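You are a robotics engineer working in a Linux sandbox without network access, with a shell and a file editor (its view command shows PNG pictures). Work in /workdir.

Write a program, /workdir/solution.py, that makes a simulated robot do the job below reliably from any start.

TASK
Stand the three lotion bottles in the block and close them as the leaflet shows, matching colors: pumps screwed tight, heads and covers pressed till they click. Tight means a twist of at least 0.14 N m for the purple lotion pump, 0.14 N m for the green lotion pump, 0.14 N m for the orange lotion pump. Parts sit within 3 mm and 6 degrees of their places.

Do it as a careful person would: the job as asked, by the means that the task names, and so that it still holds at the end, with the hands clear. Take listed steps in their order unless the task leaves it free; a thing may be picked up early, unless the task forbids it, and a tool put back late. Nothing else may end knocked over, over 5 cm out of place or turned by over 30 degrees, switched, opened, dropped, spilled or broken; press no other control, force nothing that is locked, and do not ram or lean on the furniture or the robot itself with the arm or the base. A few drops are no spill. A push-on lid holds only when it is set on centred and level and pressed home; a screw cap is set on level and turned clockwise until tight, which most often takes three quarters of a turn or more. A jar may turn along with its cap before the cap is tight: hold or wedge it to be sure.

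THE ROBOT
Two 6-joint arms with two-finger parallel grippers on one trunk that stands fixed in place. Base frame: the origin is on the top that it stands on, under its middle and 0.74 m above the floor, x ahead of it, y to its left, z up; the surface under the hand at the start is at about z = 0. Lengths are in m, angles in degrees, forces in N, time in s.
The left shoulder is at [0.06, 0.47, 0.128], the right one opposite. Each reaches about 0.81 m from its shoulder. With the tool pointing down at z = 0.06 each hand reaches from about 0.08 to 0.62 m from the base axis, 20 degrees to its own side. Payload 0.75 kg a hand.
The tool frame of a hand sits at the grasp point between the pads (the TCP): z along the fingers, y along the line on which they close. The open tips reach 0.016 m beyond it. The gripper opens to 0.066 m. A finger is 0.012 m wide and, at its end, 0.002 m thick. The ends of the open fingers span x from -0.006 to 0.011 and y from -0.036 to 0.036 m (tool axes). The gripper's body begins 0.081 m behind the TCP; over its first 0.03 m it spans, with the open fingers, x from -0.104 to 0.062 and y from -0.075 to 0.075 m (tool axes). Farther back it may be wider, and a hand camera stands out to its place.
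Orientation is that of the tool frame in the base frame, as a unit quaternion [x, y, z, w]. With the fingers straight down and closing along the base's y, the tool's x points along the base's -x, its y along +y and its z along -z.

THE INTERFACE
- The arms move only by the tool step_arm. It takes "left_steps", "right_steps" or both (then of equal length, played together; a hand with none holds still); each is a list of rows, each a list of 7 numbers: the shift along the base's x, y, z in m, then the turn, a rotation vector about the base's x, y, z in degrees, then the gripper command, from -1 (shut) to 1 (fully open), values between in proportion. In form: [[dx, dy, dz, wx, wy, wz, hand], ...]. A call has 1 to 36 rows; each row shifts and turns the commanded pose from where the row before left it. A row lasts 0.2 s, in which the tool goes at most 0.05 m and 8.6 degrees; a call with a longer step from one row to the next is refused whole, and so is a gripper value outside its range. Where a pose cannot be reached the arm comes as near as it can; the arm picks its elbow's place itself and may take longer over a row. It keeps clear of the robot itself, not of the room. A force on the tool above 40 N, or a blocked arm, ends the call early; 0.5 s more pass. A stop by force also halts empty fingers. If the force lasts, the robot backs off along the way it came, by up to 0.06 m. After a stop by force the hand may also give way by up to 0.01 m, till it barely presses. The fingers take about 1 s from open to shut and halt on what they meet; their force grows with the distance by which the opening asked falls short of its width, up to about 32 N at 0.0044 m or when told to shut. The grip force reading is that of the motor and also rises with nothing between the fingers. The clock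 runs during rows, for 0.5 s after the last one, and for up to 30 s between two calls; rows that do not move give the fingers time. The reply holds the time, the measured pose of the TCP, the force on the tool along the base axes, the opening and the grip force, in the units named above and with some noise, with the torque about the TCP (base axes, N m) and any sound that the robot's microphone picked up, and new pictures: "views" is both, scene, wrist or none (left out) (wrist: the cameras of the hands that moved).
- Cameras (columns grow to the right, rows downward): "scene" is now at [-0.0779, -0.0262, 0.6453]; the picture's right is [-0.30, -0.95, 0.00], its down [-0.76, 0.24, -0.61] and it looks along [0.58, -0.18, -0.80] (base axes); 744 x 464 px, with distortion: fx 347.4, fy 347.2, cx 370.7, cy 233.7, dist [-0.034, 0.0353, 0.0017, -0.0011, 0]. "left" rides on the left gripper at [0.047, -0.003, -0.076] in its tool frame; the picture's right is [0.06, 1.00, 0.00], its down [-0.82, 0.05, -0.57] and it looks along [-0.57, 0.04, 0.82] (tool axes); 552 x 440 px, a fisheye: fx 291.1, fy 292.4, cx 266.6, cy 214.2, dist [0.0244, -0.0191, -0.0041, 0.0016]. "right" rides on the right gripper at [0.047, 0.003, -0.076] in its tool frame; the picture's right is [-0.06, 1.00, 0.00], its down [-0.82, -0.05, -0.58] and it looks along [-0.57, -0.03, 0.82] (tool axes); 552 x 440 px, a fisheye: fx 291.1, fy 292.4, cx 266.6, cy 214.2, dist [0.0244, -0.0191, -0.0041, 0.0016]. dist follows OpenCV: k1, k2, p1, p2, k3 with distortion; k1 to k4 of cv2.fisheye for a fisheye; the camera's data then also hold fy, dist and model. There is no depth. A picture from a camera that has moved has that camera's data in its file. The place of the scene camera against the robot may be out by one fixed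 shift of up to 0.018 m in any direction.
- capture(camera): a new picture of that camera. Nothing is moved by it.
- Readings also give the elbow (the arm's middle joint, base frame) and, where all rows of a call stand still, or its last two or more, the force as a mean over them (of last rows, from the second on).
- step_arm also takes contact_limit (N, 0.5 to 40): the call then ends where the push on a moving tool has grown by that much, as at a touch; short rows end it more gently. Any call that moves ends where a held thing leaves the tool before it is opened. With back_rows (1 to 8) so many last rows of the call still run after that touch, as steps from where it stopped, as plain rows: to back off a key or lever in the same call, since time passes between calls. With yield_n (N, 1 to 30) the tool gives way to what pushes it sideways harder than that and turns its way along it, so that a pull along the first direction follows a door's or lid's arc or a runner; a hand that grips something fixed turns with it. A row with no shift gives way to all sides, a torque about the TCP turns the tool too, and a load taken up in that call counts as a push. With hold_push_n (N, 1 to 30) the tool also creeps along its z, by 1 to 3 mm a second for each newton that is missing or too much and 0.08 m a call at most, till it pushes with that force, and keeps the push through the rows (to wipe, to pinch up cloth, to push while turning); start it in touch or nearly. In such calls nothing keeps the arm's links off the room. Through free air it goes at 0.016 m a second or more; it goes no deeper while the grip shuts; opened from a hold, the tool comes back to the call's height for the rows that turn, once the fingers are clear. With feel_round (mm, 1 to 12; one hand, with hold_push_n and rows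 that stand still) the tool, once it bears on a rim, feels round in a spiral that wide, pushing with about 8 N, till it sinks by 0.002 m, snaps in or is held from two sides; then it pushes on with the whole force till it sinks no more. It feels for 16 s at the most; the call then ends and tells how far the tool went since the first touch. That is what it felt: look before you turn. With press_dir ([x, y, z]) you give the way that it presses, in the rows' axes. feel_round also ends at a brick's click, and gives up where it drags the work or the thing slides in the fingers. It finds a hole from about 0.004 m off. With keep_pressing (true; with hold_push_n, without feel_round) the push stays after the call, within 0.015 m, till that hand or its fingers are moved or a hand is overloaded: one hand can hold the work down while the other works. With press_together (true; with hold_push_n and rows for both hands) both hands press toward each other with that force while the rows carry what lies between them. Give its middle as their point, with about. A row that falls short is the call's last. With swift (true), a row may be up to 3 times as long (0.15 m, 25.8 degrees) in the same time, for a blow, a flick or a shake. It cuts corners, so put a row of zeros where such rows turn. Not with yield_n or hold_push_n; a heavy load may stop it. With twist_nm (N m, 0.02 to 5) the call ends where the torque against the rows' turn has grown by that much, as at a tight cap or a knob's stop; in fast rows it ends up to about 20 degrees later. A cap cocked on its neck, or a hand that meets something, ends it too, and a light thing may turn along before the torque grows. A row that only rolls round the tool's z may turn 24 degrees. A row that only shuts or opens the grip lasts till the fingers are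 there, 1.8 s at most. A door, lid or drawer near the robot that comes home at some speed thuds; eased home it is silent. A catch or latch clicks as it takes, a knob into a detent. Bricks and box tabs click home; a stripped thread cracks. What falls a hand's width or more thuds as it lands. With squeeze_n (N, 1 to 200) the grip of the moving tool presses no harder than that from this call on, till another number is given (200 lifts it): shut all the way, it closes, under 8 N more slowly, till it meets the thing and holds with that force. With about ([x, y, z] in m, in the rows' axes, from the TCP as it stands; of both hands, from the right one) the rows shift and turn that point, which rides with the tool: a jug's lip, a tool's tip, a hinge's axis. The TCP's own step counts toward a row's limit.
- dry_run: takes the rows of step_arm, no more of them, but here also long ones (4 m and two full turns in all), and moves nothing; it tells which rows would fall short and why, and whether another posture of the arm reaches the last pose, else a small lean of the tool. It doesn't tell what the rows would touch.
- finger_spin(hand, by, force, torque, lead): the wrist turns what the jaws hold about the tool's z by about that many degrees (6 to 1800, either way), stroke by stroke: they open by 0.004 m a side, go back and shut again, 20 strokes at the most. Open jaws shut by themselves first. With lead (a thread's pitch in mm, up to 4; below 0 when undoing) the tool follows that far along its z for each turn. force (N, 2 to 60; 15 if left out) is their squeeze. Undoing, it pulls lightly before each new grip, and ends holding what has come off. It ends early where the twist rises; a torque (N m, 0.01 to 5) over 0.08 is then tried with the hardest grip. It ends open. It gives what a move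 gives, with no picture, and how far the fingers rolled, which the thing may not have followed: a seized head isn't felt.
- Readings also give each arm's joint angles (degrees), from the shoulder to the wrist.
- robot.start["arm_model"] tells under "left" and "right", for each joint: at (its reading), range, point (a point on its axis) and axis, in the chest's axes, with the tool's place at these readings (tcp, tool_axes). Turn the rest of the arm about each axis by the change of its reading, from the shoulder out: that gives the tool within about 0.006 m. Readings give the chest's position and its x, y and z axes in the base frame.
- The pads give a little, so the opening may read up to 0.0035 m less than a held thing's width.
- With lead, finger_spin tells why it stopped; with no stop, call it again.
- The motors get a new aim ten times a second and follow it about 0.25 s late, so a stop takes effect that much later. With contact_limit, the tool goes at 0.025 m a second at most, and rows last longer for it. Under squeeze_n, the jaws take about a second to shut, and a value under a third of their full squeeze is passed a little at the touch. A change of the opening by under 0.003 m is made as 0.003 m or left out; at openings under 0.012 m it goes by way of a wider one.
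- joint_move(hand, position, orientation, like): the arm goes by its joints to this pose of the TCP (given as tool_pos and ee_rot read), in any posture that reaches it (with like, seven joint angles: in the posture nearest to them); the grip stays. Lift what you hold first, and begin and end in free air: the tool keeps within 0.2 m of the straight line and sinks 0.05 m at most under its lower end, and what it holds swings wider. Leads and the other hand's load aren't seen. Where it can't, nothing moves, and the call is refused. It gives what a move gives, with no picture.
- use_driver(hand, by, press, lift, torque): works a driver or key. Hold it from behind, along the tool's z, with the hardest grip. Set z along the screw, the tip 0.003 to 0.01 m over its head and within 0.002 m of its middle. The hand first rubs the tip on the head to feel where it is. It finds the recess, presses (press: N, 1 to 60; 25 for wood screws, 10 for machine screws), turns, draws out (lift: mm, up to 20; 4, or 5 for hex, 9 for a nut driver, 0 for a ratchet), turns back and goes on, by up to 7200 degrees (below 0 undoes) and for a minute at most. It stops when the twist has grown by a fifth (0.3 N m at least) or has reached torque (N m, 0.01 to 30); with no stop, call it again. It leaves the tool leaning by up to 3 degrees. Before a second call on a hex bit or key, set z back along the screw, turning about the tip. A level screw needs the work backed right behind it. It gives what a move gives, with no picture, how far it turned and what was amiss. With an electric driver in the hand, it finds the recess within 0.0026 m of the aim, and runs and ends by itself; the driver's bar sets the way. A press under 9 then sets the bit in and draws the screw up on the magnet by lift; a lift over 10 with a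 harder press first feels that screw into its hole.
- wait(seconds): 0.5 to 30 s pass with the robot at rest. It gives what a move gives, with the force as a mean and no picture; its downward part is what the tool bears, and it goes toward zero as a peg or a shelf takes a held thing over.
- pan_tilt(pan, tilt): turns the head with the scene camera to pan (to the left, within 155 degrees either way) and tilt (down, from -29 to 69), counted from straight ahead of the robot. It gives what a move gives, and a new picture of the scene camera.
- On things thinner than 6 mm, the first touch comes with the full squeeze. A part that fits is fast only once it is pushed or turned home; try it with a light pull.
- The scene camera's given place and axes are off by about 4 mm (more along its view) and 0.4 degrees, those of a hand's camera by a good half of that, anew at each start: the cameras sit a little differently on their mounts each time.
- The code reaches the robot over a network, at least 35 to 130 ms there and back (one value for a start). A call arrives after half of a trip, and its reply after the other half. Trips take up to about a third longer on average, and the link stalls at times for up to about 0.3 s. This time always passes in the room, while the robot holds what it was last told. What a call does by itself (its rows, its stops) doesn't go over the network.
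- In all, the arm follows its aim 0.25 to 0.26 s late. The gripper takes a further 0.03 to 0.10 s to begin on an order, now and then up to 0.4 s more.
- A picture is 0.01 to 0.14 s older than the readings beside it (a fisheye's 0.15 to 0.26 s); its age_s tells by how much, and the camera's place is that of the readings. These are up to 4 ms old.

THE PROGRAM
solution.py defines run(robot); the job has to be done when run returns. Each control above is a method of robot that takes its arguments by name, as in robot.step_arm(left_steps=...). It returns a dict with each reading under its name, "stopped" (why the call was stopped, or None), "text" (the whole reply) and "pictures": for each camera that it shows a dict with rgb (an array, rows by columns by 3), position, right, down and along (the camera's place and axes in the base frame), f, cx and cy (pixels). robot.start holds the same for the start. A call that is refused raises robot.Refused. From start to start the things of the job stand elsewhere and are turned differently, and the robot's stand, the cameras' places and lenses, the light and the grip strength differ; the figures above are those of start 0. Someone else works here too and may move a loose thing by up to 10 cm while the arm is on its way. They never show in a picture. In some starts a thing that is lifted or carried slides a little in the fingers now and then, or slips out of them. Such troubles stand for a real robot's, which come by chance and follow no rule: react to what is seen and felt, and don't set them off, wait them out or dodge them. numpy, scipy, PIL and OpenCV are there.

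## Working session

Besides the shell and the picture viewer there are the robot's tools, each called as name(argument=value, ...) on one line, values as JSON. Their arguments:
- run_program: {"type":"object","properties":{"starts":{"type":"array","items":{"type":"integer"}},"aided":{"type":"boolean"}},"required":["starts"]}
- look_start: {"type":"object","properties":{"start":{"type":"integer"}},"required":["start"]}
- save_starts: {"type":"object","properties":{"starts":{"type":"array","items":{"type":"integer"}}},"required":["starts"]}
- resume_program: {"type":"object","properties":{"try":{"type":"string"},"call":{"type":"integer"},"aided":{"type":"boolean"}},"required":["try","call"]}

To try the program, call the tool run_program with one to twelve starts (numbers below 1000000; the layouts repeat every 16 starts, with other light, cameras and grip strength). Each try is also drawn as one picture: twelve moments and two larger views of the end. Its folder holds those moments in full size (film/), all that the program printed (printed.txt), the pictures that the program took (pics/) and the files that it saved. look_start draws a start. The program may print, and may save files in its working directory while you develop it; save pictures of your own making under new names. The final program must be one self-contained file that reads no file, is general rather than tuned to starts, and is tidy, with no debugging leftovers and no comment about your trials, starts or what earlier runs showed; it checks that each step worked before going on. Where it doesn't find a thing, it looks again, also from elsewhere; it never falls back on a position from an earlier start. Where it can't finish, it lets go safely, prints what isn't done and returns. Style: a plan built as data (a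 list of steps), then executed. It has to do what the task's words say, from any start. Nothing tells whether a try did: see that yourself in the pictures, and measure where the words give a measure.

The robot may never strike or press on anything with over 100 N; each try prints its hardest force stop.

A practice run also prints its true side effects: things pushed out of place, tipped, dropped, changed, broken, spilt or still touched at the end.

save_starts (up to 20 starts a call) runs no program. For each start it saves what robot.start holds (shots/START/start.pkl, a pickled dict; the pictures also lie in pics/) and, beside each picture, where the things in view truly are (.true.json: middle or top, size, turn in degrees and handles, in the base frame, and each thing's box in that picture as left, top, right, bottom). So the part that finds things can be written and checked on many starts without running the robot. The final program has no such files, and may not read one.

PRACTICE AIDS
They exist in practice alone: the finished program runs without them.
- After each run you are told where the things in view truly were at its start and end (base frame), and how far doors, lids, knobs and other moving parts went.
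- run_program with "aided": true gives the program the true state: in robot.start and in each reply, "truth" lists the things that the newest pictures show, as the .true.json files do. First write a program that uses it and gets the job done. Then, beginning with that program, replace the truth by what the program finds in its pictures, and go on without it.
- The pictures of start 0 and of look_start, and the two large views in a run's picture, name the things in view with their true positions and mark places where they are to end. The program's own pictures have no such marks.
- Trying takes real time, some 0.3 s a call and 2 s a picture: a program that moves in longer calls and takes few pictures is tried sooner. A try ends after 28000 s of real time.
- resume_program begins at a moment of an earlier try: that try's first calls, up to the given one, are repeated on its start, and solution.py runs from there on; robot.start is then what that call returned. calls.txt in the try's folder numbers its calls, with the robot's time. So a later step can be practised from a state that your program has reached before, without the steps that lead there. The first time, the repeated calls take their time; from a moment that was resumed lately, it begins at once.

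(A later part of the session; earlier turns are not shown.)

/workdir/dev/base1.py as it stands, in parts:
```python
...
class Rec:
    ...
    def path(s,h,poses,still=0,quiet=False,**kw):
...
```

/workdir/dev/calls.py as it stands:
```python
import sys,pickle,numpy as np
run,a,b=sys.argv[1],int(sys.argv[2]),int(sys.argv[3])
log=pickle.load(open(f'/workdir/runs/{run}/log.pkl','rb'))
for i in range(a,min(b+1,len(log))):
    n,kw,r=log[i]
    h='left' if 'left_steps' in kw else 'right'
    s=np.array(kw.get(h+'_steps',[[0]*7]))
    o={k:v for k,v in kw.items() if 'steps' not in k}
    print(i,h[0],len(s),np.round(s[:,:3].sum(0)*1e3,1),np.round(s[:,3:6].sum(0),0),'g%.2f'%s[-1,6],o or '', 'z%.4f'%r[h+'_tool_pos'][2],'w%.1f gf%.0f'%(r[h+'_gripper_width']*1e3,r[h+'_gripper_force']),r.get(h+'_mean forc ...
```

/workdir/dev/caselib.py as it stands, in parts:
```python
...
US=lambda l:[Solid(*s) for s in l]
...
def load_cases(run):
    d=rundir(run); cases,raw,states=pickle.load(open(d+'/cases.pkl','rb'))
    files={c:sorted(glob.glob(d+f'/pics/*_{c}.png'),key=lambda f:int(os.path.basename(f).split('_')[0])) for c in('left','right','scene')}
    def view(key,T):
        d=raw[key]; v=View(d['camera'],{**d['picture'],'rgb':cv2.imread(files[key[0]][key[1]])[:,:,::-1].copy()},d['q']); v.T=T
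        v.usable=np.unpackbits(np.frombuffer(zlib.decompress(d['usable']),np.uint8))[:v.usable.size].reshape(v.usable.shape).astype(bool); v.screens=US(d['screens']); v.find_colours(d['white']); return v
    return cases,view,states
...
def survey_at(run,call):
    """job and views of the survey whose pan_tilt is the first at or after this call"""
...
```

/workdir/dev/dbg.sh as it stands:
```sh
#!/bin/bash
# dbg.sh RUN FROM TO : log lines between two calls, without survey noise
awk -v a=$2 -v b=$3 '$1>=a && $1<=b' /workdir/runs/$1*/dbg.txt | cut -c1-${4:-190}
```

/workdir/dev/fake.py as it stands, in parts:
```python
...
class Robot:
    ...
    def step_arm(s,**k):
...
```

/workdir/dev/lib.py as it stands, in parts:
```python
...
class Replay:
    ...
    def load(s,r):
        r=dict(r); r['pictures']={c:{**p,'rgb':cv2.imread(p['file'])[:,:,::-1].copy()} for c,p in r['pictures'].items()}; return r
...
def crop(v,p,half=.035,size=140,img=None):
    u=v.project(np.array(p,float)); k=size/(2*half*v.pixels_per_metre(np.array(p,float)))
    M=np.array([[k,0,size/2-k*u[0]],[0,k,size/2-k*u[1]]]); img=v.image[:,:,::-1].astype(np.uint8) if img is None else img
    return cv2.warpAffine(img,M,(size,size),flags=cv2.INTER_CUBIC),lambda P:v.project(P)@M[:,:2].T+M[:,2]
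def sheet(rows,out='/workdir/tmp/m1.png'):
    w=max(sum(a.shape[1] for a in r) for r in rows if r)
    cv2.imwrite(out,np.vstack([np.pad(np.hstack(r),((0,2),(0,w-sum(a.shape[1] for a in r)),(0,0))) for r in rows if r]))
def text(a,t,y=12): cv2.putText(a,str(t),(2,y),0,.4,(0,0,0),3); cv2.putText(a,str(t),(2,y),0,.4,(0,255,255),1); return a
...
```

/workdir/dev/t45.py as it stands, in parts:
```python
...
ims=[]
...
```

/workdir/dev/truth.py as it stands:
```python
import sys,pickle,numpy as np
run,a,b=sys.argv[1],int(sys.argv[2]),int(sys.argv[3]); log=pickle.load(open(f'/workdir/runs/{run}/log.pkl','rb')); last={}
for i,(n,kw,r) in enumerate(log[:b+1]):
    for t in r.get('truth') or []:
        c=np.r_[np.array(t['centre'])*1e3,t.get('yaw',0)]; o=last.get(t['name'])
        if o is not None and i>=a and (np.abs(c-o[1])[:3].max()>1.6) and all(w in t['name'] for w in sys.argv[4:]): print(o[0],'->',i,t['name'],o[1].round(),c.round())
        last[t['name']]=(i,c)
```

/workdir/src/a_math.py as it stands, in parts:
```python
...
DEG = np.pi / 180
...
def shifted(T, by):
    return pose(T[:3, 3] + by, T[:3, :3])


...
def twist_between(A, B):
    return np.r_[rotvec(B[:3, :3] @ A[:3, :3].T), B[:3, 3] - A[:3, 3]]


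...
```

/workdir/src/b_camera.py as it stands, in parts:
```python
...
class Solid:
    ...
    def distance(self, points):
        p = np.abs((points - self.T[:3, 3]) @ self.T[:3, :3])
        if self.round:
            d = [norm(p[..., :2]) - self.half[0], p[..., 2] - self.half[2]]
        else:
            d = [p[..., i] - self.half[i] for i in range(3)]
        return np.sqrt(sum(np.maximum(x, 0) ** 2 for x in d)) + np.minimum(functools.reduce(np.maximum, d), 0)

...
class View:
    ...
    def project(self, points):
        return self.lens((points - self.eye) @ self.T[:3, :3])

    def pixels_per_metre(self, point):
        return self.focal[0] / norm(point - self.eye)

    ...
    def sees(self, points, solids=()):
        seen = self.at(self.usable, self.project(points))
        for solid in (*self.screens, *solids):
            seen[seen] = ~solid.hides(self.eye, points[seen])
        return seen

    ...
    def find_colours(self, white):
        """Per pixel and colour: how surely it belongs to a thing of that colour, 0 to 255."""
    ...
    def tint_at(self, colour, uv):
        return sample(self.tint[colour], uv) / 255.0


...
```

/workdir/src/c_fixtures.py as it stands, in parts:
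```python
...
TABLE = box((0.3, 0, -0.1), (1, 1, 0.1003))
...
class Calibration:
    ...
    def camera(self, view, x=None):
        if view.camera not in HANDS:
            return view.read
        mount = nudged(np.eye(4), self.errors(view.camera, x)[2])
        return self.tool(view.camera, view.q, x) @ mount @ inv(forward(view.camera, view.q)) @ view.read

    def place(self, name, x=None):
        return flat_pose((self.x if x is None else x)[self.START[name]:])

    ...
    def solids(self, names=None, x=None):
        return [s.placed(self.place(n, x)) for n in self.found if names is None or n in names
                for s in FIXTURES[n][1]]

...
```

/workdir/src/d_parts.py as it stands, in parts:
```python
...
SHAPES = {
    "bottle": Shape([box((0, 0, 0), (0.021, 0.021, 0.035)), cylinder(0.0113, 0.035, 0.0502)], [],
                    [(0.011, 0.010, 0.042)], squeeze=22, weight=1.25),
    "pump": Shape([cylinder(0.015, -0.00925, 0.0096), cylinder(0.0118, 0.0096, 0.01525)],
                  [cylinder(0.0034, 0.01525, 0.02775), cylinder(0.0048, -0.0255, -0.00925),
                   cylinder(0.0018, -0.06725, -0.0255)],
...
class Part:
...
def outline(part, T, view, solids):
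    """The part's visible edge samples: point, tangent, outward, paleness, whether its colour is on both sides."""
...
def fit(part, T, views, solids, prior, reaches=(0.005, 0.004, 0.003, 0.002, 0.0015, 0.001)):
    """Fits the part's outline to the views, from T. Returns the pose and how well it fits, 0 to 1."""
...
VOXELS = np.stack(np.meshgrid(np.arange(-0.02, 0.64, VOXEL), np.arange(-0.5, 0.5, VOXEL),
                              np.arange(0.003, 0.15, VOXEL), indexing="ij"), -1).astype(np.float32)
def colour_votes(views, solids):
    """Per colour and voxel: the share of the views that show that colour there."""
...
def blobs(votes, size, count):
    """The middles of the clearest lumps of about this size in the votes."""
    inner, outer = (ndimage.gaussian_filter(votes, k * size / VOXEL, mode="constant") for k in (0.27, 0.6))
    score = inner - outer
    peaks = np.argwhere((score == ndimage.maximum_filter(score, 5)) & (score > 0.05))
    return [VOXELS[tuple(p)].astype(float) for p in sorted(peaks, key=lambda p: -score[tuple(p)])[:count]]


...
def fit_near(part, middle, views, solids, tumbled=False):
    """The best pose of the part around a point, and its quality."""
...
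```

View /workdir/tmp/m1.png

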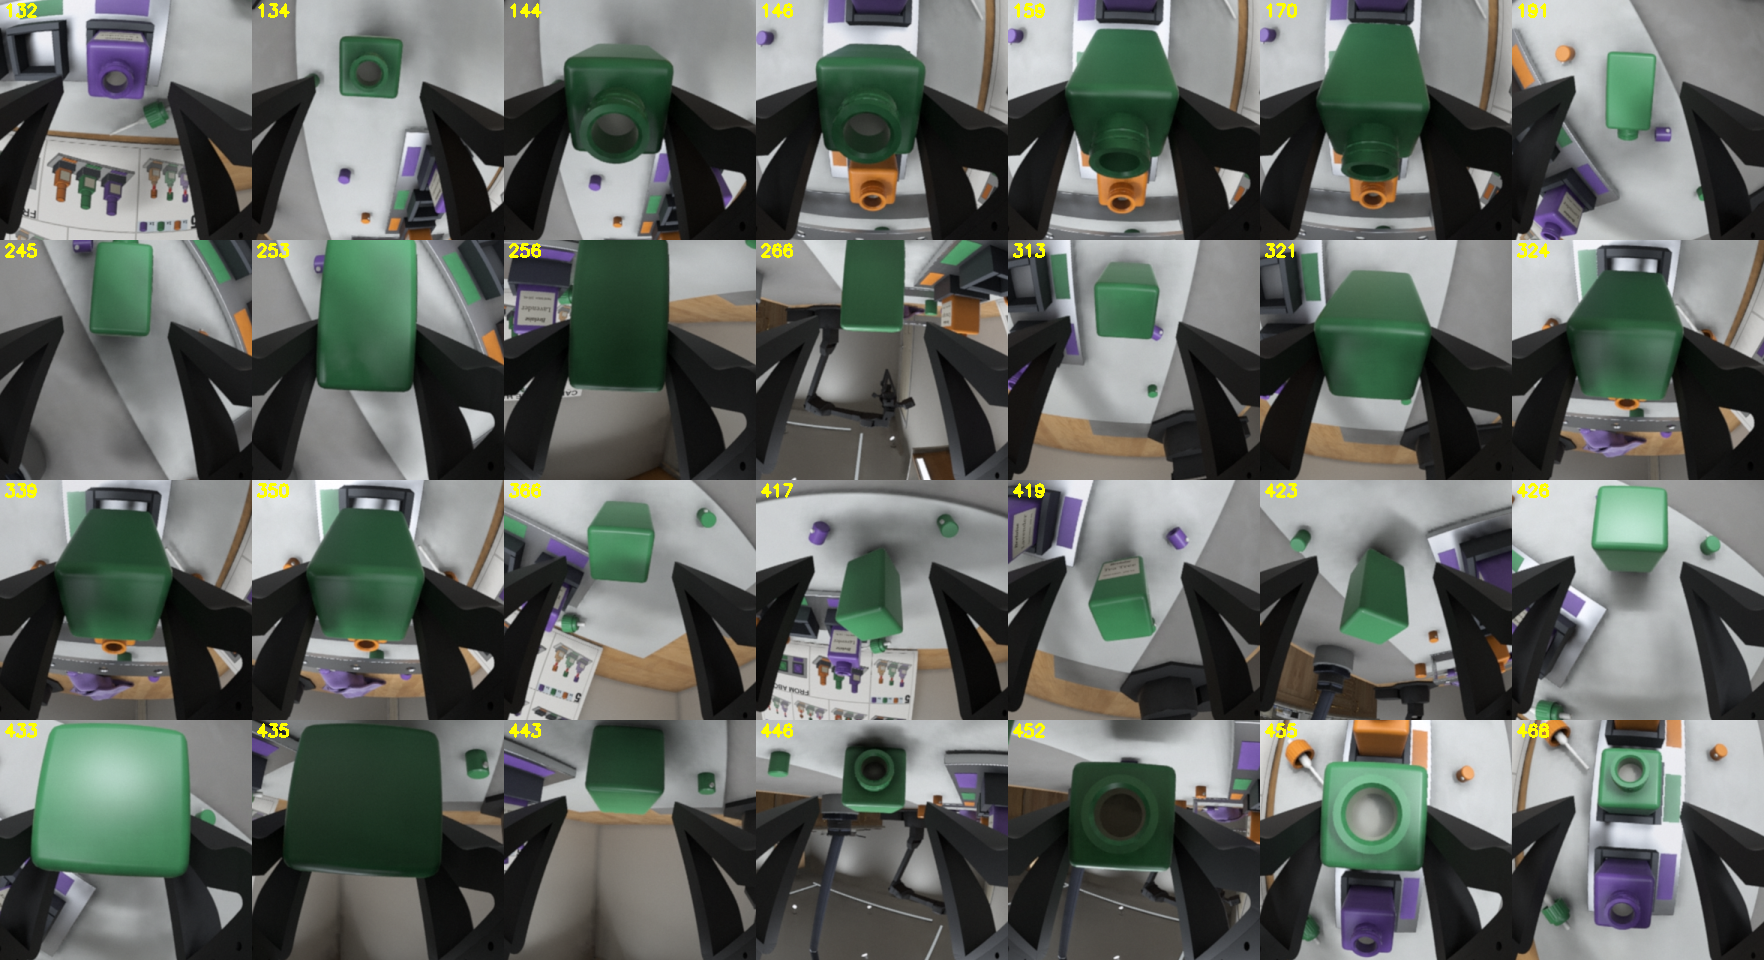

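```bash
cd /workdir
sed -n 112,170p runs/028_start101/calls.txt | awk '{printf "%s:%s ",$1,$2}'; echo; ls -la --time-style=full-iso runs/028_start101/pics | head -3; for n in 132 134 144 146 159 170 191; do python3 -c "
import json;d=json.load(open('runs/028_start101/pics/${n}_left.json'));print($n,d['position'],d['along'],d['right'])"; done; ls runs/029_start101/pics | grep left.png | sort -n | sed -n 18,28p; grep -n "views" <(python3 dev/calls.py 029_start101 100 126) | cut -c1-40
```

```text
112:389.4 113:391.3 114:393.9 115:394.9 116:399.7 117:400.7 118:402.6 119:404.6 120:406.1 121:407.5 122:409.3 123:426.9 124:428.1 125:429.5 126:431.7 127:433.4 128:434.4 129:436.3 130:438.1 131:439.5 132:440.9 133:442.7 134:457.3 135:458.6 136:460.8 137:462.4 138:463.4 139:465.3 140:467.1 141:468.6 142:470.0 143:471.4 144:472.8 145:474.2 146:475.6 147:477.0 148:478.9 149:496.7 150:497.9 151:499.3 152:501.5 153:506.6 154:511.0 155:514.6 156:516.1 157:518.9 158:519.9 159:522.4 160:526.9 161:528.0 162:529.6 163:533.2 164:534.2 165:538.0 166:539.0 167:541.9 168:542.9 169:545.9 170:546.9 
total 68696
drwxr-xr-x 2 agent agent  20480 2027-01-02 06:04:39.818327887 +0000 .
drwxr-xr-x 4 agent agent   4096 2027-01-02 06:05:51.425441395 +0000 ..
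132 [0.306, 0.1788, 0.2108] [0.5389, 0.0096, -0.8423] [-0.0941, 0.9944, -0.0488]
134 [0.2466, 0.3333, 0.1994] [-0.0126, -0.4843, -0.8748] [0.9924, 0.1016, -0.0705]
144 [0.246, 0.3395, 0.1855] [0.002, -0.502, -0.8649] [0.9937, 0.098, -0.0545]
146 [0.3507, 0.1229, 0.2103] [-0.0395, -0.3637, -0.9306] [0.9966, 0.0534, -0.0631]
159 [0.3527, 0.1198, 0.2067] [-0.0384, -0.3552, -0.934] [0.9961, 0.0611, -0.0642]
170 [0.3525, 0.1212, 0.2102] [-0.0331, -0.3668, -0.9297] [0.9961, 0.0635, -0.0606]
191 [0.2004, 0.0667, 0.213] [0.0572, 0.2759, -0.9595] [-0.8967, 0.4368, 0.0721]
104_left.png
106_left.png
114_left.png
116_left.png
133_left.png
135_left.png
142_left.png
144_left.png
154_left.png
185_left.png
198_left.png
6:105 l 2 [0. 0. 0.] [0. 0. 0.] g0.82 {'
8:107 l 2 [0. 0. 0.] [0. 0. 0.] g0.82 {'
14:113 l 2 [0. 0. 0.] [0. 0. 0.] g-1.00 
16:115 l 2 [0. 0. 0.] [0. 0. 0.] g-1.00 
25:124 l 2 [0. 0. 0.] [0. 0. 0.] g0.82 {
```

```bash
cd /workdir && cat > solution.py <<'EOF'
def run(robot):
    def show(r):
        print(r["left_tool_pos"], r["left_ee_rot"], r["left_force"], r["left_torque"], r["left_gripper_width"], r.get("stopped"))
        for t in robot.capture(camera="left")["truth"]:
            if t["name"] in ("green lotion bottle", "capping block"):
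                print({k: v for k, v in t.items() if k not in ("box", "handles")})
    show(robot.start)
    show(robot.step_arm(left_steps=[[0, 0, 0, 0, 0, 0, -1]] * 10, hold_push_n=5, press_dir=[0, 0, -1], feel_round=3))
EOF
```

```text
(no output)
```

resume_program(try="028_start101", call=122, aided=true)

```text
start 101: the program ran to its end; ended at 426 s after 3 calls; force stops 0; side effects: pump bottle1 is still touched; picture: runs/030_start101/film.png
truly, at the start (base frame, m): capping block middle [0.346, 0.09, 0.027], turned -90.0 degrees; purple lotion bottle middle [0.441, 0.15, 0.053], turned -173.0 degrees; green lotion bottle middle [0.251, 0.305, 0.053], turned -90.0 degrees; orange lotion bottle middle [0.45, 0.302, 0.053], turned 127.0 degrees; purple lotion pump middle [0.225, -0.274, 0.015], turned -97.0 degrees; purple pump head middle [0.22, 0.141, 0.019], turned -21.0 degrees; purple pump cover middle [0.451, -0.271, 0.015], turned -176.0 degrees; green lotion pump middle [0.443, 0.207, 0.025], turned -146.0 degrees; green pump head middle [0.186, 0.276, 0.019], turned -33.0 degrees; green pump cover middle [0.371, -0.181, 0.027], turned -59.0 degrees; orange lotion pump middle [0.43, 0.028, 0.025], turned -136.0 degrees; orange pump head middle [0.253, 0.026, 0.019], turned 141.0 degrees; orange pump cover middle [0.179, -0.142, 0.028], turned 145.0 degrees; pump rack middle [0.336, -0.11, 0.043], turned -90.0 degrees; white prep board middle [0.326, 0.09, 0.005], turned -90.0 degrees; capping leaflet middle [0.599, 0.112, 0.133], turned -91.0 degrees
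truly, at the end (base frame, m): capping block middle [0.346, 0.09, 0.027], turned -90.0 degrees; purple lotion bottle middle [0.354, 0.176, 0.063], turned -90.0 degrees; green lotion bottle middle [0.352, 0.095, 0.085], turned -89.0 degrees; orange lotion bottle middle [0.353, 0.006, 0.063], turned -90.0 degrees; purple lotion pump middle [0.225, -0.274, 0.015], turned -97.0 degrees; purple pump head middle [0.22, 0.141, 0.019], turned -21.0 degrees; purple pump cover middle [0.451, -0.271, 0.015], turned -176.0 degrees; green lotion pump middle [0.443, 0.207, 0.025], turned -146.0 degrees; green pump head middle [0.186, 0.276, 0.019], turned -33.0 degrees; green pump cover middle [0.371, -0.181, 0.027], turned -59.0 degrees; orange lotion pump middle [0.431, 0.029, 0.025], turned -135.0 degrees; orange pump head middle [0.253, 0.026, 0.019], turned 141.0 degrees; orange pump cover middle [0.179, -0.142, 0.028], turned 145.0 degrees; white prep board middle [0.326, 0.09, 0.005], turned -90.0 degrees; pump rack middle [0.336, -0.11, 0.043], turned -90.0 degrees; guest towel middle [0.296, -0.403, 0.019], its own corners [[0.24, -0.294, 0.003], [0.224, -0.432, 0.019], [0.186, -0.512, 0.007], [0.314, -0.306, 0.05]], 33% lying open
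[0.3501, 0.0929, 0.0991] [0.701, 0.702, 0.059, -0.115] [5.0, -6.4, -0.8] [0.05, 0.05, 0.05] 0.0406 None
{'name': 'capping block', 'centre': [0.346, 0.09, 0.027], 'size': [0.264, 0.1, 0.034], 'yaw': -90.0, 'tilt': 0, 'foot_top_z': [0.01, 0.044]}
{'name': 'green lotion bottle', 'centre': [0.354, 0.094, 0.087], 'size': [0.042, 0.042, 0.085], 'yaw': -90.0, 'tilt': 9, 'foot_top_z': [0.042, 0.132]}
[0.3482, 0.0942, 0.0963] [0.695, 0.712, 0.055, -0.088] [-2.9, 5.5, -3.1] [-0.11, -0.1, -0.05] 0.0406 stopped in row 10 (left hand): it sank and bears again, or is held from two sides; the commanded pose is now the measured one
{'name': 'capping block', 'centre': [0.346, 0.09, 0.027], 'size': [0.264, 0.1, 0.034], 'yaw': -90.0, 'tilt': 0, 'foot_top_z': [0.01, 0.044]}
{'name': 'green lotion bottle', 'centre': [0.352, 0.095, 0.085], 'size': [0.042, 0.042, 0.085], 'yaw': -89.0, 'tilt': 17, 'foot_top_z': [0.038, 0.132]}
```

```bash
cd /workdir && cp tmp/final_028.py solution.py; sh dev/dbg.sh 029_start101 113 124; python3 dev/calls.py 029_start101 116 123; python3 - <<'EOF'
import pickle
log=pickle.load(open('/workdir/runs/029_start101/log.pkl','rb'))
for i in (107,113,115,118,119,121,124):
    for t in log[i][2].get('truth') or []:
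        if t['name']=='green lotion bottle': print(i,{k:v for k,v in t.items() if k not in('box','handles')},log[i][2]['left_tool_pos'],log[i][2]['left_ee_rot'])
EOF
```

```text
113    look 1 bl 97/118 bo 37/38 ra 21/22 stray [-0.2 -0.1 0.0][-0.0 0.0 -0.0]
113 hold green bottle q0.28 tool axes [-0.5 -0.2 -0.2][-0.2 0.1 0.1] w40.6
114    travel left [356.4 93.4 122.0] [-2.0 1.4 4.7][-0.4 0.2 -0.2]
115    look 1 bl 75/80 bo 23/23 ra 46/66 stray [0.1 -0.0 -0.2][-0.0 -0.0 -0.0]
115 hold green bottle q0.40 tool axes [0.2 -0.1 0.4][-0.2 0.3 0.0] w40.6
115 release lean -7 c0.03 q [52.2 29.3 66.3 0.7 90.8 -37.5]
116    move [-0.2 -0.1 -2.1][0.1 0.1 0.2] [-4.5, 5.3, -2.5]
117    move [0.3 -0.4 -0.6][0.0 -0.1 -0.0] [1.1, -0.6, 0.3]
117    settle 0 [0.3 -0.4 0.4][0.0 -0.1 -0.0]
118    move [0.2 -0.5 2.2][-0.1 -0.2 -0.1] [1.5, -2.2, -0.3]
121 t408 felt green bottle 0 [1.5 -1.8 -0.0][0.4 0.2 -0.1] F [-3.4, 7.8, 7.4] T [0.31, 0.28, -0.02] heard None | None
123    move [0.1 -0.3 4.3][-0.3 -0.1 0.3] [0.4, -1.4, -1.7]
124    look 1 bl 177/204 bo 25/25 ra 69/93 stray [0.1 -0.1 0.0][-0.0 -0.0 0.0]
124 refit green bottle q0.64 [0.2 -0.3 0.2][-0.2 0.4 -0.2]
124 t413 ===== place purple pump
124 route purple pump right lean -38 w30 o48 c0.11  -> seat
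116 l 5 [ 2.2 -2.3 -3.8] [-0. -0.  0.] g-1.00  z0.1270 w40.6 gf21 [-4.13, 5.52, -2.61] [0.07, 0.08, 0.0]   
117 l 6 [ -1.5   2.1 -22.5] [1. 0. 0.] g-1.00  z0.1084 w40.6 gf20 [0.62, -1.07, 1.28] [0.04, 0.08, 0.0]   
118 l 6 [-0.1 -0.6 -1. ] [-1. -0.  0.] g-1.00  z0.1052 w40.6 gf21 [1.33, -2.29, 0.77] [0.1, 0.09, 0.03]   
119 l 10 [0. 0. 0.] [0. 0. 0.] g-1.00 {'hold_push_n': 5, 'press_dir': [0, 0, -1], 'feel_round': 3} z0.0777 w40.6 gf20 [0.08, 1.85, 5.53] [0.31, 0.28, -0.02]   
120 l 3 [0. 0. 0.] [0. 0. 0.] g-1.00  z0.0773 w40.6 gf20 [-3.32, 7.81, 6.15] [0.29, 0.22, -0.01]   
121 l 4 [0.  0.  1.3] [0. 0. 0.] g-1.00  z0.0771 w40.6 gf21 [-3.39, 7.83, 4.14] [0.24, 0.18, -0.02]   
122 l 3 [0. 0. 0.] [0. 0. 0.] g0.82  z0.0763 w59.4 gf0 [-0.96, 1.73, 1.45] [0.09, 0.03, -0.02]   
123 l 10 [-0.2 -1.  79.8] [-1. -1. -1.] g0.82  z0.1364 w59.4 gf0 [0.23, -0.19, -2.26] [-0.02, -0.04, 0.02]   
107 {'name': 'green lotion bottle', 'centre': [0.251, 0.305, 0.053], 'size': [0.042, 0.042, 0.085], 'yaw': -90.0, 'tilt': 0, 'foot_top_z': [0.01, 0.095]} [0.2461, 0.2928, 0.1226] [0.69, 0.721, 0.008, -0.064]
113 {'name': 'green lotion bottle', 'centre': [0.253, 0.303, 0.094], 'size': [0.042, 0.042, 0.085], 'yaw': -90.0, 'tilt': 1, 'foot_top_z': [0.051, 0.136]} [0.2477, 0.2992, 0.1066] [0.693, 0.719, 0.006, -0.048]
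115 {'name': 'green lotion bottle', 'centre': [0.352, 0.092, 0.118], 'size': [0.042, 0.042, 0.085], 'yaw': -90.0, 'tilt': 0, 'foot_top_z': [0.075, 0.161]} [0.3491, 0.0928, 0.1321] [0.704, 0.708, 0.001, -0.057]
118 {'name': 'green lotion bottle', 'centre': [0.354, 0.09, 0.091], 'size': [0.042, 0.042, 0.085], 'yaw': -90.0, 'tilt': 0, 'foot_top_z': [0.049, 0.134]} [0.351, 0.0904, 0.1052] [0.701, 0.711, 0.002, -0.056]
119 {'name': 'green lotion bottle', 'centre': [0.355, 0.089, 0.064], 'size': [0.042, 0.042, 0.085], 'yaw': -90.0, 'tilt': 1, 'foot_top_z': [0.021, 0.107]} [0.3524, 0.0887, 0.0777] [0.699, 0.712, 0.003, -0.061]
121 {'name': 'green lotion bottle', 'centre': [0.355, 0.089, 0.063], 'size': [0.042, 0.042, 0.085], 'yaw': -90.0, 'tilt': 1, 'foot_top_z': [0.02, 0.106]} [0.3524, 0.0889, 0.0771] [0.699, 0.712, 0.003, -0.061]
124 {'name': 'green lotion bottle', 'centre': [0.355, 0.089, 0.063], 'size': [0.042, 0.042, 0.085], 'yaw': -90.0, 'tilt': 0, 'foot_top_z': [0.02, 0.105]} [0.3525, 0.0826, 0.1368] [0.702, 0.71, 0.001, -0.058]
```

```bash
cd /workdir/dev && cat t45.py; cat > t72.py <<'EOF'
"""hold fit on the 028 picture, with the geometry of the logged twin"""
from caselib import *
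cases,view,_=load_cases('029_start101')
sel=[c for c in cases if c['call']==113]
c=sel[0]; part=Part('green','bottle'); v=view(*c['views'][0]); S=US(c['solids']); ims=[]
for k in sel: print(k['what'],'q%.2f'%k['result'][1],(twist_between(c['T'],k['result'][0])*np.r_[[1/DEG]*3,[1e3]*3]).round(1))
def draw(v,T,label):
    im=np.ascontiguousarray(v.image.clip(0,255).astype(np.uint8)[:,:,::-1]); im=(255*(im/255.)**.6).astype(np.uint8); im=cv2.resize(im[40:340,130:400],None,fx=2,fy=2,interpolation=cv2.INTER_CUBIC)
    if T is not None:
        for e in outline(part,T,v,S): cv2.circle(im,tuple(((v.project(e[:3])-[130,40]+.25)*2*4).round().astype(int)),5,(255,255,0) if e[10] else (0,255,255),-1,cv2.LINE_AA,2)
    text(im,label); return im
ims+=[draw(v,None,'029'),draw(v,c['result'][0],'q%.2f'%c['result'][1])]
b=max(sel,key=lambda k:k['result'][1]); ims.append(draw(v,b['result'][0],'best q%.2f'%b['result'][1]))
sheet([ims])
EOF
python3 t72.py
```

```text
from caselib import *
ims=[]
for a in sys.argv[1:]:
    run,call=a.split(':')[:2]; cases,view,_=load_cases(run)
    c=[c for c in cases if c['call']==int(call)][0]
    part=Part(c['colour'],c['kind']); v=view(*c['views'][0]); S=US(c['solids']); T=c['result'][0]
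    img=(255*(v.image[:,:,::-1]/255)**.6).astype(np.uint8)
    im,px=crop(v,carry(T,.005*Z*(c['kind']=='pump')),.026 if c['kind']!='bottle' else .05,380,img)
    for e in outline(part,T,v,S): cv2.circle(im,tuple((px(e[:3])*4).round().astype(int)),5,(0,0,255) if e[9] else (255,255,0) if e[10] else (0,255,255),-1,cv2.LINE_AA,2)
    ims.append(text(im,'%s %s q%.2f'%(call,c['kind'],c['result'][1])))
sheet([ims[i:i+4] for i in range(0,len(ims),4)])
<genexpr> q0.28 [ 0.1 -0.2 -0.1 -0.2 -0.6  0.1]
<genexpr> q0.12 [-0.1 -0.  -0.1 -0.1 -0.7 -4. ]
<genexpr> q0.12 [-0.3  0.  -0.   0.  -0.8 -8.6]
<genexpr> q0.09 [  0.1   0.   -0.    0.1  -0.9 -11.7]
<genexpr> q0.08 [ -0.    0.   -0.    0.1  -0.9 -16.3]
<genexpr> q0.07 [  0.1   0.   -0.    0.2  -1.  -20.2]
<genexpr> q0.06 [  0.    0.   -0.    0.2  -1.  -24.1]
<genexpr> q0.17 [-2.6 -0.2  0.  -0.1 -5.2 -2.4]
<genexpr> q0.17 [ 1.5 -0.2 -0.  -0.2 -2.8 -2.9]
<genexpr> q0.11 [-0.  -0.1 -0.  -0.1 -0.7 -4.5]
<genexpr> q0.04 [ 0.5 -0.   0.   0.   3.7 -2.8]
<genexpr> q0.03 [ 0.8  0.   0.   0.   4.7 -0. ]
<genexpr> q0.28 [ 0.1 -0.2 -0.1 -0.2 -0.5  0.2]
<genexpr> q0.17 [ 0.5 -0.  -0.  -0.3 -0.5  5.3]
<genexpr> q0.11 [-2.9  0.  -0.  -0.  -3.8  4.1]
```

View /workdir/tmp/m1.png

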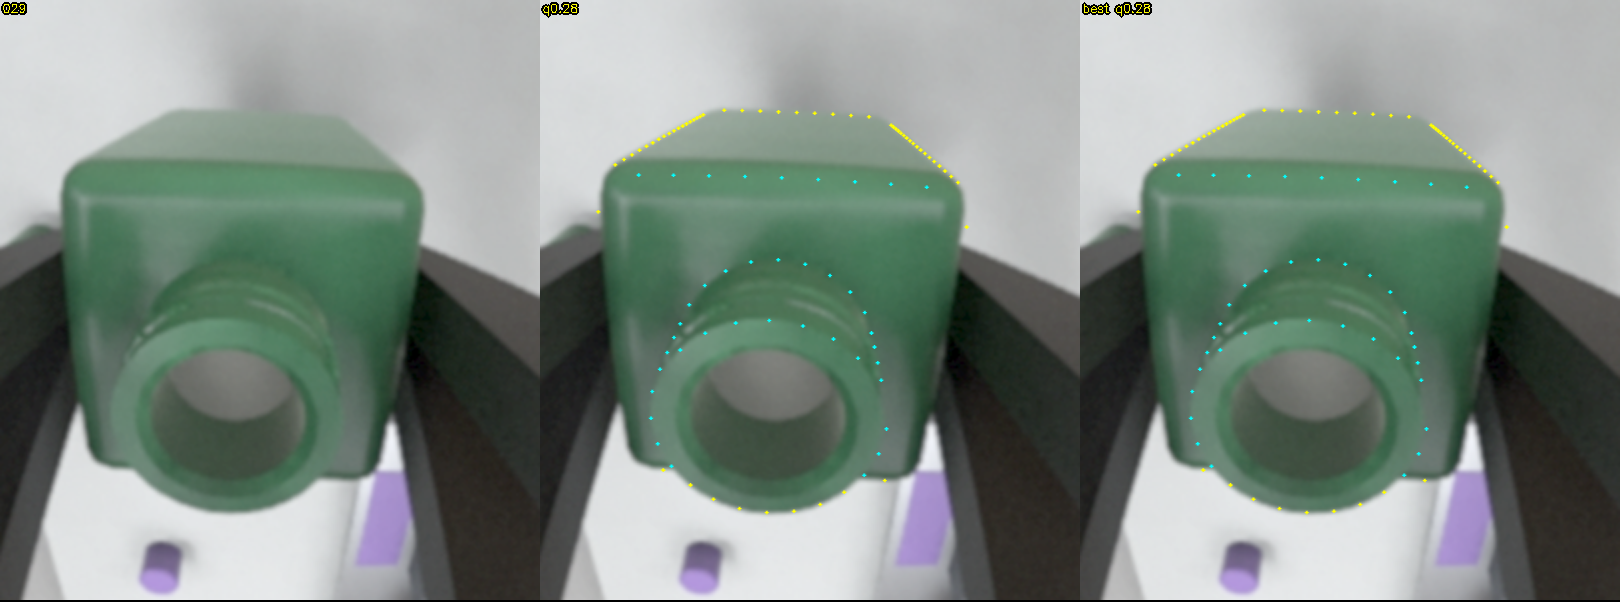

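```bash
cd /workdir/dev && cat > t73.py <<'EOF'
from caselib import *
cases,view,_=load_cases('029_start101')
sel=[c for c in cases if c['call']==113]
c=sel[0]; part=Part('green','bottle'); v=view(*c['views'][0]); S=US(c['solids'])
v.image=cv2.GaussianBlur(cv2.imread('/workdir/runs/028_start101/pics/144_left.png')[:,:,::-1].astype(np.float32),(0,0),.7); v.find_colours(v.white)
for dz in (0,-.001,-.002,.001):
  print('dz',dz,end=': ')
  for k in sel:
    T,q=fit(part,shifted(k['T'],dz*Z),[v],S,k['prior'],(0.004, 0.003, 0.002, 0.0012, 0.0006))
    if q>.2: print('q%.2f'%q,(twist_between(c['T'],T)*np.r_[[1/DEG]*3,[1e3]*3])[[0,4,5]].round(1),end='; ')
  print()
EOF
python3 t73.py; cd ..; for d in runs/02[5-9]*; do [ -f $d/dbg.txt ] && awk -v d=$(basename $d) '$2=="hold"{ if ($1==last) {print d, prev; print d, "   ->", $0}; last=$1; prev=$0}' $d/dbg.txt; done | cut -c1-130; cat runs/02[5-9]*/dbg.txt | awk '$2=="hold"{n[$4]++; q=substr($5,2)+0; if(q<0.35) l[$4]++} END{for(k in n) print k,n[k],l[k]}'
```

```text
dz 0: q0.28 [-0.   0.4  0. ]; q0.28 [ 0.1  0.4 -0.1]; q0.28 [-0.   0.5  0.1]; 
dz -0.001: q0.27 [ 0.1  0.4 -0.1]; q0.29 [-6.6 -4.8 -0.1]; q0.29 [-0.   0.5  0.1]; 
dz -0.002: q0.27 [ 0.3  0.3 -0.4]; q0.28 [-0.   0.5  0.1]; 
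dz 0.001: q0.28 [-0.1  0.4  0.2]; q0.28 [ 0.1  0.4 -0.1]; q0.28 [ 0.   0.5 -0. ]; q0.28 [0.  0.5 0.1]; q0.28 [-0.   0.5  0.1]; 
025_start32 973 hold green head q0.74 tool axes [-1.0 0.1 0.0][0.0 -0.2 -0.0] w16.0
025_start32    -> 973 hold green head q0.84 tool axes [-1.8 0.1 1.3][0.0 3.5 -0.0] w16.0
025_start32 1103 hold purple cover q0.44 tool axes [0.5 0.2 0.0][-0.0 0.2 0.0] w28.9
025_start32    -> 1103 hold purple cover q0.73 tool axes [0.8 0.3 0.2][-0.0 5.3 0.0] w28.9
025_start34 1012 hold green head q0.64 tool axes [-0.1 0.1 0.2][0.0 -0.2 -0.0] w16.0
025_start34    -> 1012 hold green head q0.85 tool axes [1.0 0.0 -1.4][-0.0 0.0 0.0] w16.0
025_start34 1052 hold purple cover q0.20 tool axes [-0.4 0.1 -0.1][-0.0 -0.0 0.0] w28.9
025_start34    -> 1052 hold purple cover q0.40 tool axes [-0.0 0.2 -1.7][-0.0 -3.7 0.0] w28.9
025_start35 163 hold green bottle q0.55 tool axes [-0.0 -0.0 -0.2][0.1 -0.4 -0.3] w40.7
025_start35    -> 163 hold green bottle q0.67 tool axes [0.2 0.2 0.3][-0.2 -3.4 0.2] w40.7
025_start35 1624 hold purple cover q0.43 tool axes [0.2 -0.0 -0.3][0.0 0.2 0.0] w29.2
025_start35    -> 1624 hold purple cover q0.54 tool axes [1.0 -0.1 -1.4][0.0 -0.8 0.0] w29.2
025_start37 109 hold green bottle q0.36 tool axes [-0.2 0.3 -0.2][0.2 0.6 -0.1] w40.5
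025_start37    -> 109 hold green bottle q0.68 tool axes [-4.6 0.1 -3.3][0.1 -8.8 0.1] w40.5
025_start37 111 hold green bottle q0.16 tool axes [0.1 -0.1 -0.1][-0.1 -0.0 -0.1] w40.5
025_start37    -> 111 hold green bottle q0.62 tool axes [4.5 -0.0 3.0][0.0 9.5 -0.0] w40.5
025_start37 391 hold orange pump q0.42 tool axes [0.1 -0.0 -0.0][-0.0 0.2 -0.0] w28.8
025_start37    -> 391 hold orange pump q0.53 tool axes [0.3 0.2 -1.2][0.0 -7.9 0.0] w28.8
025_start37 572 hold orange pump q0.01 tool axes [0.0 -0.0 0.0][-0.0 -0.0 -0.0] w2.4
025_start37    -> 572 hold orange pump q0.38 tool axes [-2.8 0.2 -3.7][0.1 -2.7 0.1] w2.4
025_start38 93 hold purple bottle q0.25 tool axes [0.0 -0.2 0.2][-0.1 0.3 -0.0] w40.5
025_start38    -> 93 hold purple bottle q0.48 tool axes [0.5 -0.3 10.4][0.1 1.0 -0.0] w40.5
025_start39 269 hold green pump q0.67 tool axes [-0.3 0.3 0.2][-0.4 0.2 0.5] w29.0
025_start39    -> 269 hold green pump q0.78 tool axes [-1.0 0.4 1.4][-0.3 -1.2 0.4] w29.0
025_start39 409 hold purple pump q0.57 tool axes [-0.6 -0.5 -0.1][-0.0 0.1 -0.1] w28.9
025_start39    -> 409 hold purple pump q0.69 tool axes [-1.8 -0.9 1.7][0.1 -0.5 0.2] w28.9
025_start39 1064 hold green head q0.41 tool axes [0.1 0.0 0.3][-0.0 -0.1 0.0] w15.9
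025_start39    -> 1064 hold green head q0.53 tool axes [-1.6 0.1 3.3][0.0 2.1 -0.0] w15.9
025_start43 1132 hold green cover q0.62 tool axes [-0.4 -0.0 -0.4][-0.0 -0.1 0.0] w29.4
025_start43    -> 1132 hold green cover q0.73 tool axes [-0.1 -0.0 -0.6][-0.1 -2.2 0.0] w29.4
025_start44 895 hold green head q0.50 tool axes [-0.6 0.1 -0.3][0.0 0.0 0.0] w15.8
025_start44    -> 895 hold green head q0.67 tool axes [0.3 0.2 -0.7][-0.0 5.7 0.0] w15.8
025_start44 897 hold green head q0.69 tool axes [0.9 0.1 0.8][0.0 0.1 -0.0] w15.8
025_start44    -> 897 hold green head q0.79 tool axes [0.2 0.1 2.0][0.0 0.1 0.0] w15.8
025_start44 911 hold green head q0.62 tool axes [-0.0 -0.1 -0.2][-0.0 -0.1 -0.0] w15.8
025_start44    -> 911 hold green head q0.87 tool axes [-3.6 -0.0 4.8][-0.0 2.6 -0.0] w15.8
025_start44 913 hold green head q0.57 tool axes [0.2 0.0 0.3][0.0 -0.0 0.0] w15.8
025_start44    -> 913 hold green head q0.76 tool axes [-1.4 0.0 4.1][0.0 0.8 0.0] w15.8
025_start46 1078 hold purple cover q0.29 tool axes [-0.2 0.1 -0.1][-0.0 -0.1 0.0] w29.1
025_start46    -> 1078 hold purple cover q0.44 tool axes [0.0 0.1 -0.8][0.0 -3.9 -0.0] w29.1
026_start36 64 hold purple bottle q0.28 tool axes [-0.1 0.2 0.3][-0.2 0.2 0.1] w40.8
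026_start36    -> 64 hold purple bottle q0.59 tool axes [0.0 0.2 5.3][-0.5 1.5 0.1] w40.8
026_start36 340 hold purple head q0.27 tool axes [0.8 0.0 0.3][0.0 0.1 0.0] w15.6
026_start36    -> 340 hold purple head q0.42 tool axes [-0.1 0.0 3.4][-0.0 -0.2 0.0] w15.6
026_start40 283 hold orange pump q0.48 tool axes [0.2 0.1 0.3][0.0 -0.1 -0.0] w29.4
026_start40    -> 283 hold orange pump q0.60 tool axes [-2.2 0.0 3.2][0.0 -0.1 -0.0] w29.4
027_start49 220 hold orange pump q0.42 tool axes [-0.0 0.2 0.2][-0.0 -0.0 -0.0] w28.8
027_start49    -> 220 hold orange pump q0.54 tool axes [-3.3 0.3 7.0][-0.0 -0.1 -0.0] w28.8
027_start50 445 hold green head q0.54 tool axes [-0.1 0.0 -0.3][0.0 0.1 -0.0] w16.0
027_start50    -> 445 hold green head q0.78 tool axes [-4.6 0.1 6.1][-0.0 -0.2 0.0] w16.0
029_start101 481 hold purple cover q0.71 tool axes [0.6 -0.1 -0.4][0.1 -0.1 0.0] w28.7
029_start101    -> 481 hold purple cover q0.82 tool axes [1.5 -0.0 -1.5][0.0 -0.2 -0.0] w28.7
029_start98 129 hold green bottle q0.36 tool axes [0.2 -0.2 0.1][-0.1 0.1 -0.0] w40.6
029_start98    -> 129 hold green bottle q0.63 tool axes [0.6 -0.3 3.6][0.0 1.0 -0.0] w40.6
pump 292 3
cover 212 5
head 183 7
bottle 220 17
```

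```bash
cd /workdir/dev && cat > t74.py <<'EOF'
"""all in-hand checks against the truth -> tmp/holds.pkl"""
from caselib import *
NAME={'bottle':'lotion bottle','pump':'lotion pump','head':'pump head','cover':'pump cover'}
out=[]
for d in sorted(glob.glob('/workdir/runs/02[4-9]*')):
    if not os.path.exists(d+'/cases.pkl'): continue
    cases,raw,states=pickle.load(open(d+'/cases.pkl','rb')); log=pickle.load(open(d+'/log.pkl','rb')); seen=set()
    for c in cases:
        if c['what']!='<genexpr>' or c['call'] in seen: continue
        seen.add(c['call']); t=[t for t in log[c['call']][2].get('truth') or [] if t['name']==c['colour']+' '+NAME[c['kind']]]
        if not t: continue
        tilt=lambda T: np.arccos(min(abs(T[2,2]),1))/DEG
        tt=min(t[0]['tilt'],180-t[0]['tilt'])
        out.append((os.path.basename(d),c['call'],c['kind'],tt,tilt(c['T']),tilt(c['result'][0]),c['result'][1],log[c['call']][2][c['views'][0][0][0]+'_gripper_width']))
pickle.dump(out,open('/workdir/tmp/holds.pkl','wb'))
print(len(out))
for o in out:
    if abs(o[3]-o[4])>3.2: print(*o[:3],'true %d predicted %.1f fitted %.1f q%.2f w%.0f'%(*o[3:7],o[7]*1e3))
for k in SHAPES:
    e=np.array([(o[4]-o[3],o[5]-o[3]) for o in out if o[2]==k]); print(k,len(e),'rms predicted/fitted',np.sqrt((np.clip(e,-4,4)**2).mean(0)))
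EOF
python3 t74.py
```

```text
583
027_start49 397 head true 0 predicted 3.5 fitted 3.4 q0.62 w16
029_start102 479 head true 5 predicted 0.2 fitted 0.3 q0.67 w16
bottle 127 rms predicted/fitted [0.41 0.47]
pump 176 rms predicted/fitted [0.62 0.64]
head 126 rms predicted/fitted [1.22 1.23]
cover 154 rms predicted/fitted [0.77 0.79]
```

```bash
cd /workdir && grep -n "orange head\|trouble\|#####" runs/029_start111/dbg.txt | cut -c1-140 | head -30; python3 dev/truth.py 029_start111 0 660 orange head; cd dev; cat t54.py; cat > t75.py <<'EOF'
from caselib import *
j,views,truth=survey_at('029_start111',0)
c=np.array(truth['orange pump head']['centre']); print(c); off=(j.calibration.place('block')[:3,3]-truth['capping block']['centre'])*[1,1,0]; c=c+off
S=j.calibration.solids(); ims=[]
for v in views:
    if v.sees(c[None],S)[0]:
        im,px=crop(v,c,.04,200); ims.append(text(im,'%d %s %.0f t%.2f'%(v.call,v.camera[0],v.pixels_per_metre(c),v.tint_at('orange',v.project(c[None]))[0])))
sheet([ims[i:i+8] for i in range(0,len(ims),8)])
votes=colour_votes(views,S)
for p in j.parts.values():
    if p.colour=='orange' and p.kind!='head' and p.T is not None:
        for s in p.solids: votes['orange'][s.distance(VOXELS)<.005]=0
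print([(b*1e3).round() for b in blobs(votes['orange'],.017,12)])
p=Part('orange','head'); print(fit_near(p,c,views,[TABLE,*j.solids(j.parts['orange','head'])]))
EOF
python3 t75.py
```

```text
63:56 ##### surveyed
435:392    trouble in execute : the orange head was not found
449:407    trouble in travel : the left arm has no free way
491:442 found orange head q0.71 m1.0 [281.6 282.7 19.5] tilt 2
492:442 ##### surveyed
493:442 t1245 ===== place orange head
494:442 route orange head left lean 14 w17 o35 c0.18  -> seat
497:444 refit orange head q0.65 [0.1 -0.1 -0.1][0.0 -0.0 -0.1]
504:450 hold orange head q0.71 tool axes [-0.3 0.3 0.0][0.0 -0.0 -0.0] w15.9
507:453 hold orange head q0.70 tool axes [-0.1 0.2 0.2][-0.0 -0.0 0.0] w15.9
514:458 t1293 felt orange head 0 [0.7 -0.8 -1.1][-0.7 -1.0 -0.1] F [1.5, -1.6, 4.2] T [0.18, 0.11, -0.01] heard snap | stopped in row 10 (le
517:461 refit orange head q0.74 [0.2 0.1 0.6][0.0 0.0 -0.0]
518:461 t1297 ===== press orange head
536:473 refit orange head q0.55 [-0.1 0.3 0.0][-0.0 -0.0 0.0]
587:529    trouble in execute : the purple cover is not where it should be
596:539    trouble in travel : the left arm has no free way
616:560    trouble in travel : the right arm has no free way
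635:574 ##### surveyed
731:660 ##### surveyed
448 -> 449 orange pump head [279. 284.  19.  -8.] [279. 283.  55.  -8.]
450 -> 451 orange pump head [279. 283.  56.  -8.] [427. 170. 208.  44.]
451 -> 452 orange pump head [427. 170. 208.  44.] [383.  43. 156.  83.]
454 -> 455 orange pump head [382.  41. 156.  83.] [382.  42. 143.  83.]
455 -> 456 orange pump head [382.  42. 143.  83.] [383.  42. 139.  83.]
456 -> 457 orange pump head [383.  42. 139.  83.] [383.  41. 131.  83.]
502 -> 503 orange pump head [383.  42. 130.  82.] [384.  40. 130.  82.]
"""t54.py RUN CALL colour kind: replay a survey's search for one part"""
from caselib import *
run,call,colour,kind=sys.argv[1],int(sys.argv[2]),sys.argv[3],sys.argv[4]
j,views,truth=survey_at(run,call); t=truth[tname(colour,kind)]; print({k:v for k,v in t.items() if k!='box'}); p=j.parts[colour,kind]; print('was',None if p.T is None else p.middle*1e3)
lost=j.review(views); print('lost',[str(x) for x in lost]); t0=time.time()
votes=colour_votes(views,j.solids()); print('blobs',[(b*1e3).round() for b in blobs(votes[colour],{"bottle":.05,"cover":.03,"pump":.026,"head":.017}[kind],6)])
find_parts({x:j.seat_pose(x,SEATS[x.kind].loose) for x in lost},views,j.solids())
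for x in lost: print(x,'q%.2f'%x.quality,None if x.T is None else ((x.middle*1e3).round(),x.T[:3,2]))
print('%.0fs'%(time.time()-t0))
c=np.array(t['centre']); ims=[]
for v in best_views(c,views,[],8):
    im,px=crop(v,c,.065,380)
    for x in j.parts.values():
        if x.T is not None and norm(x.middle-c)<.08:
            for e in outline(x,x.T,v,j.solids(x)): cv2.circle(im,tuple((px(e[:3])*4).round().astype(int)),4,(0,0,255) if e[9] else (255,255,0) if e[10] else (0,255,255),-1,cv2.LINE_AA,2)
    ims.append(text(im,v.call))
sheet([ims[:4],ims[4:]],sys.argv[5] if len(sys.argv)>5 else '/workdir/tmp/m1.png')
[0.28 0.28 0.02]
[array([545., -70.,  63.]), array([345.,  25.,  28.]), array([550.,  90.,  68.]), array([405., 340.,  18.]), array([405., 340.,  48.]), array([390., 295.,  93.]), array([410., 285.,  93.]), array([280., 285.,  18.]), array([385., 295.,  68.]), array([430., 345.,  18.]), array([300., -55.,  48.]), array([435., 325.,  53.])]
(array([[ 1.  , -0.  , -0.02,  0.28],
       [ 0.  ,  1.  , -0.03,  0.28],
       [ 0.02,  0.03,  1.  ,  0.02],
       [ 0.  ,  0.  ,  0.  ,  1.  ]]), 0.6839540317118358)
```

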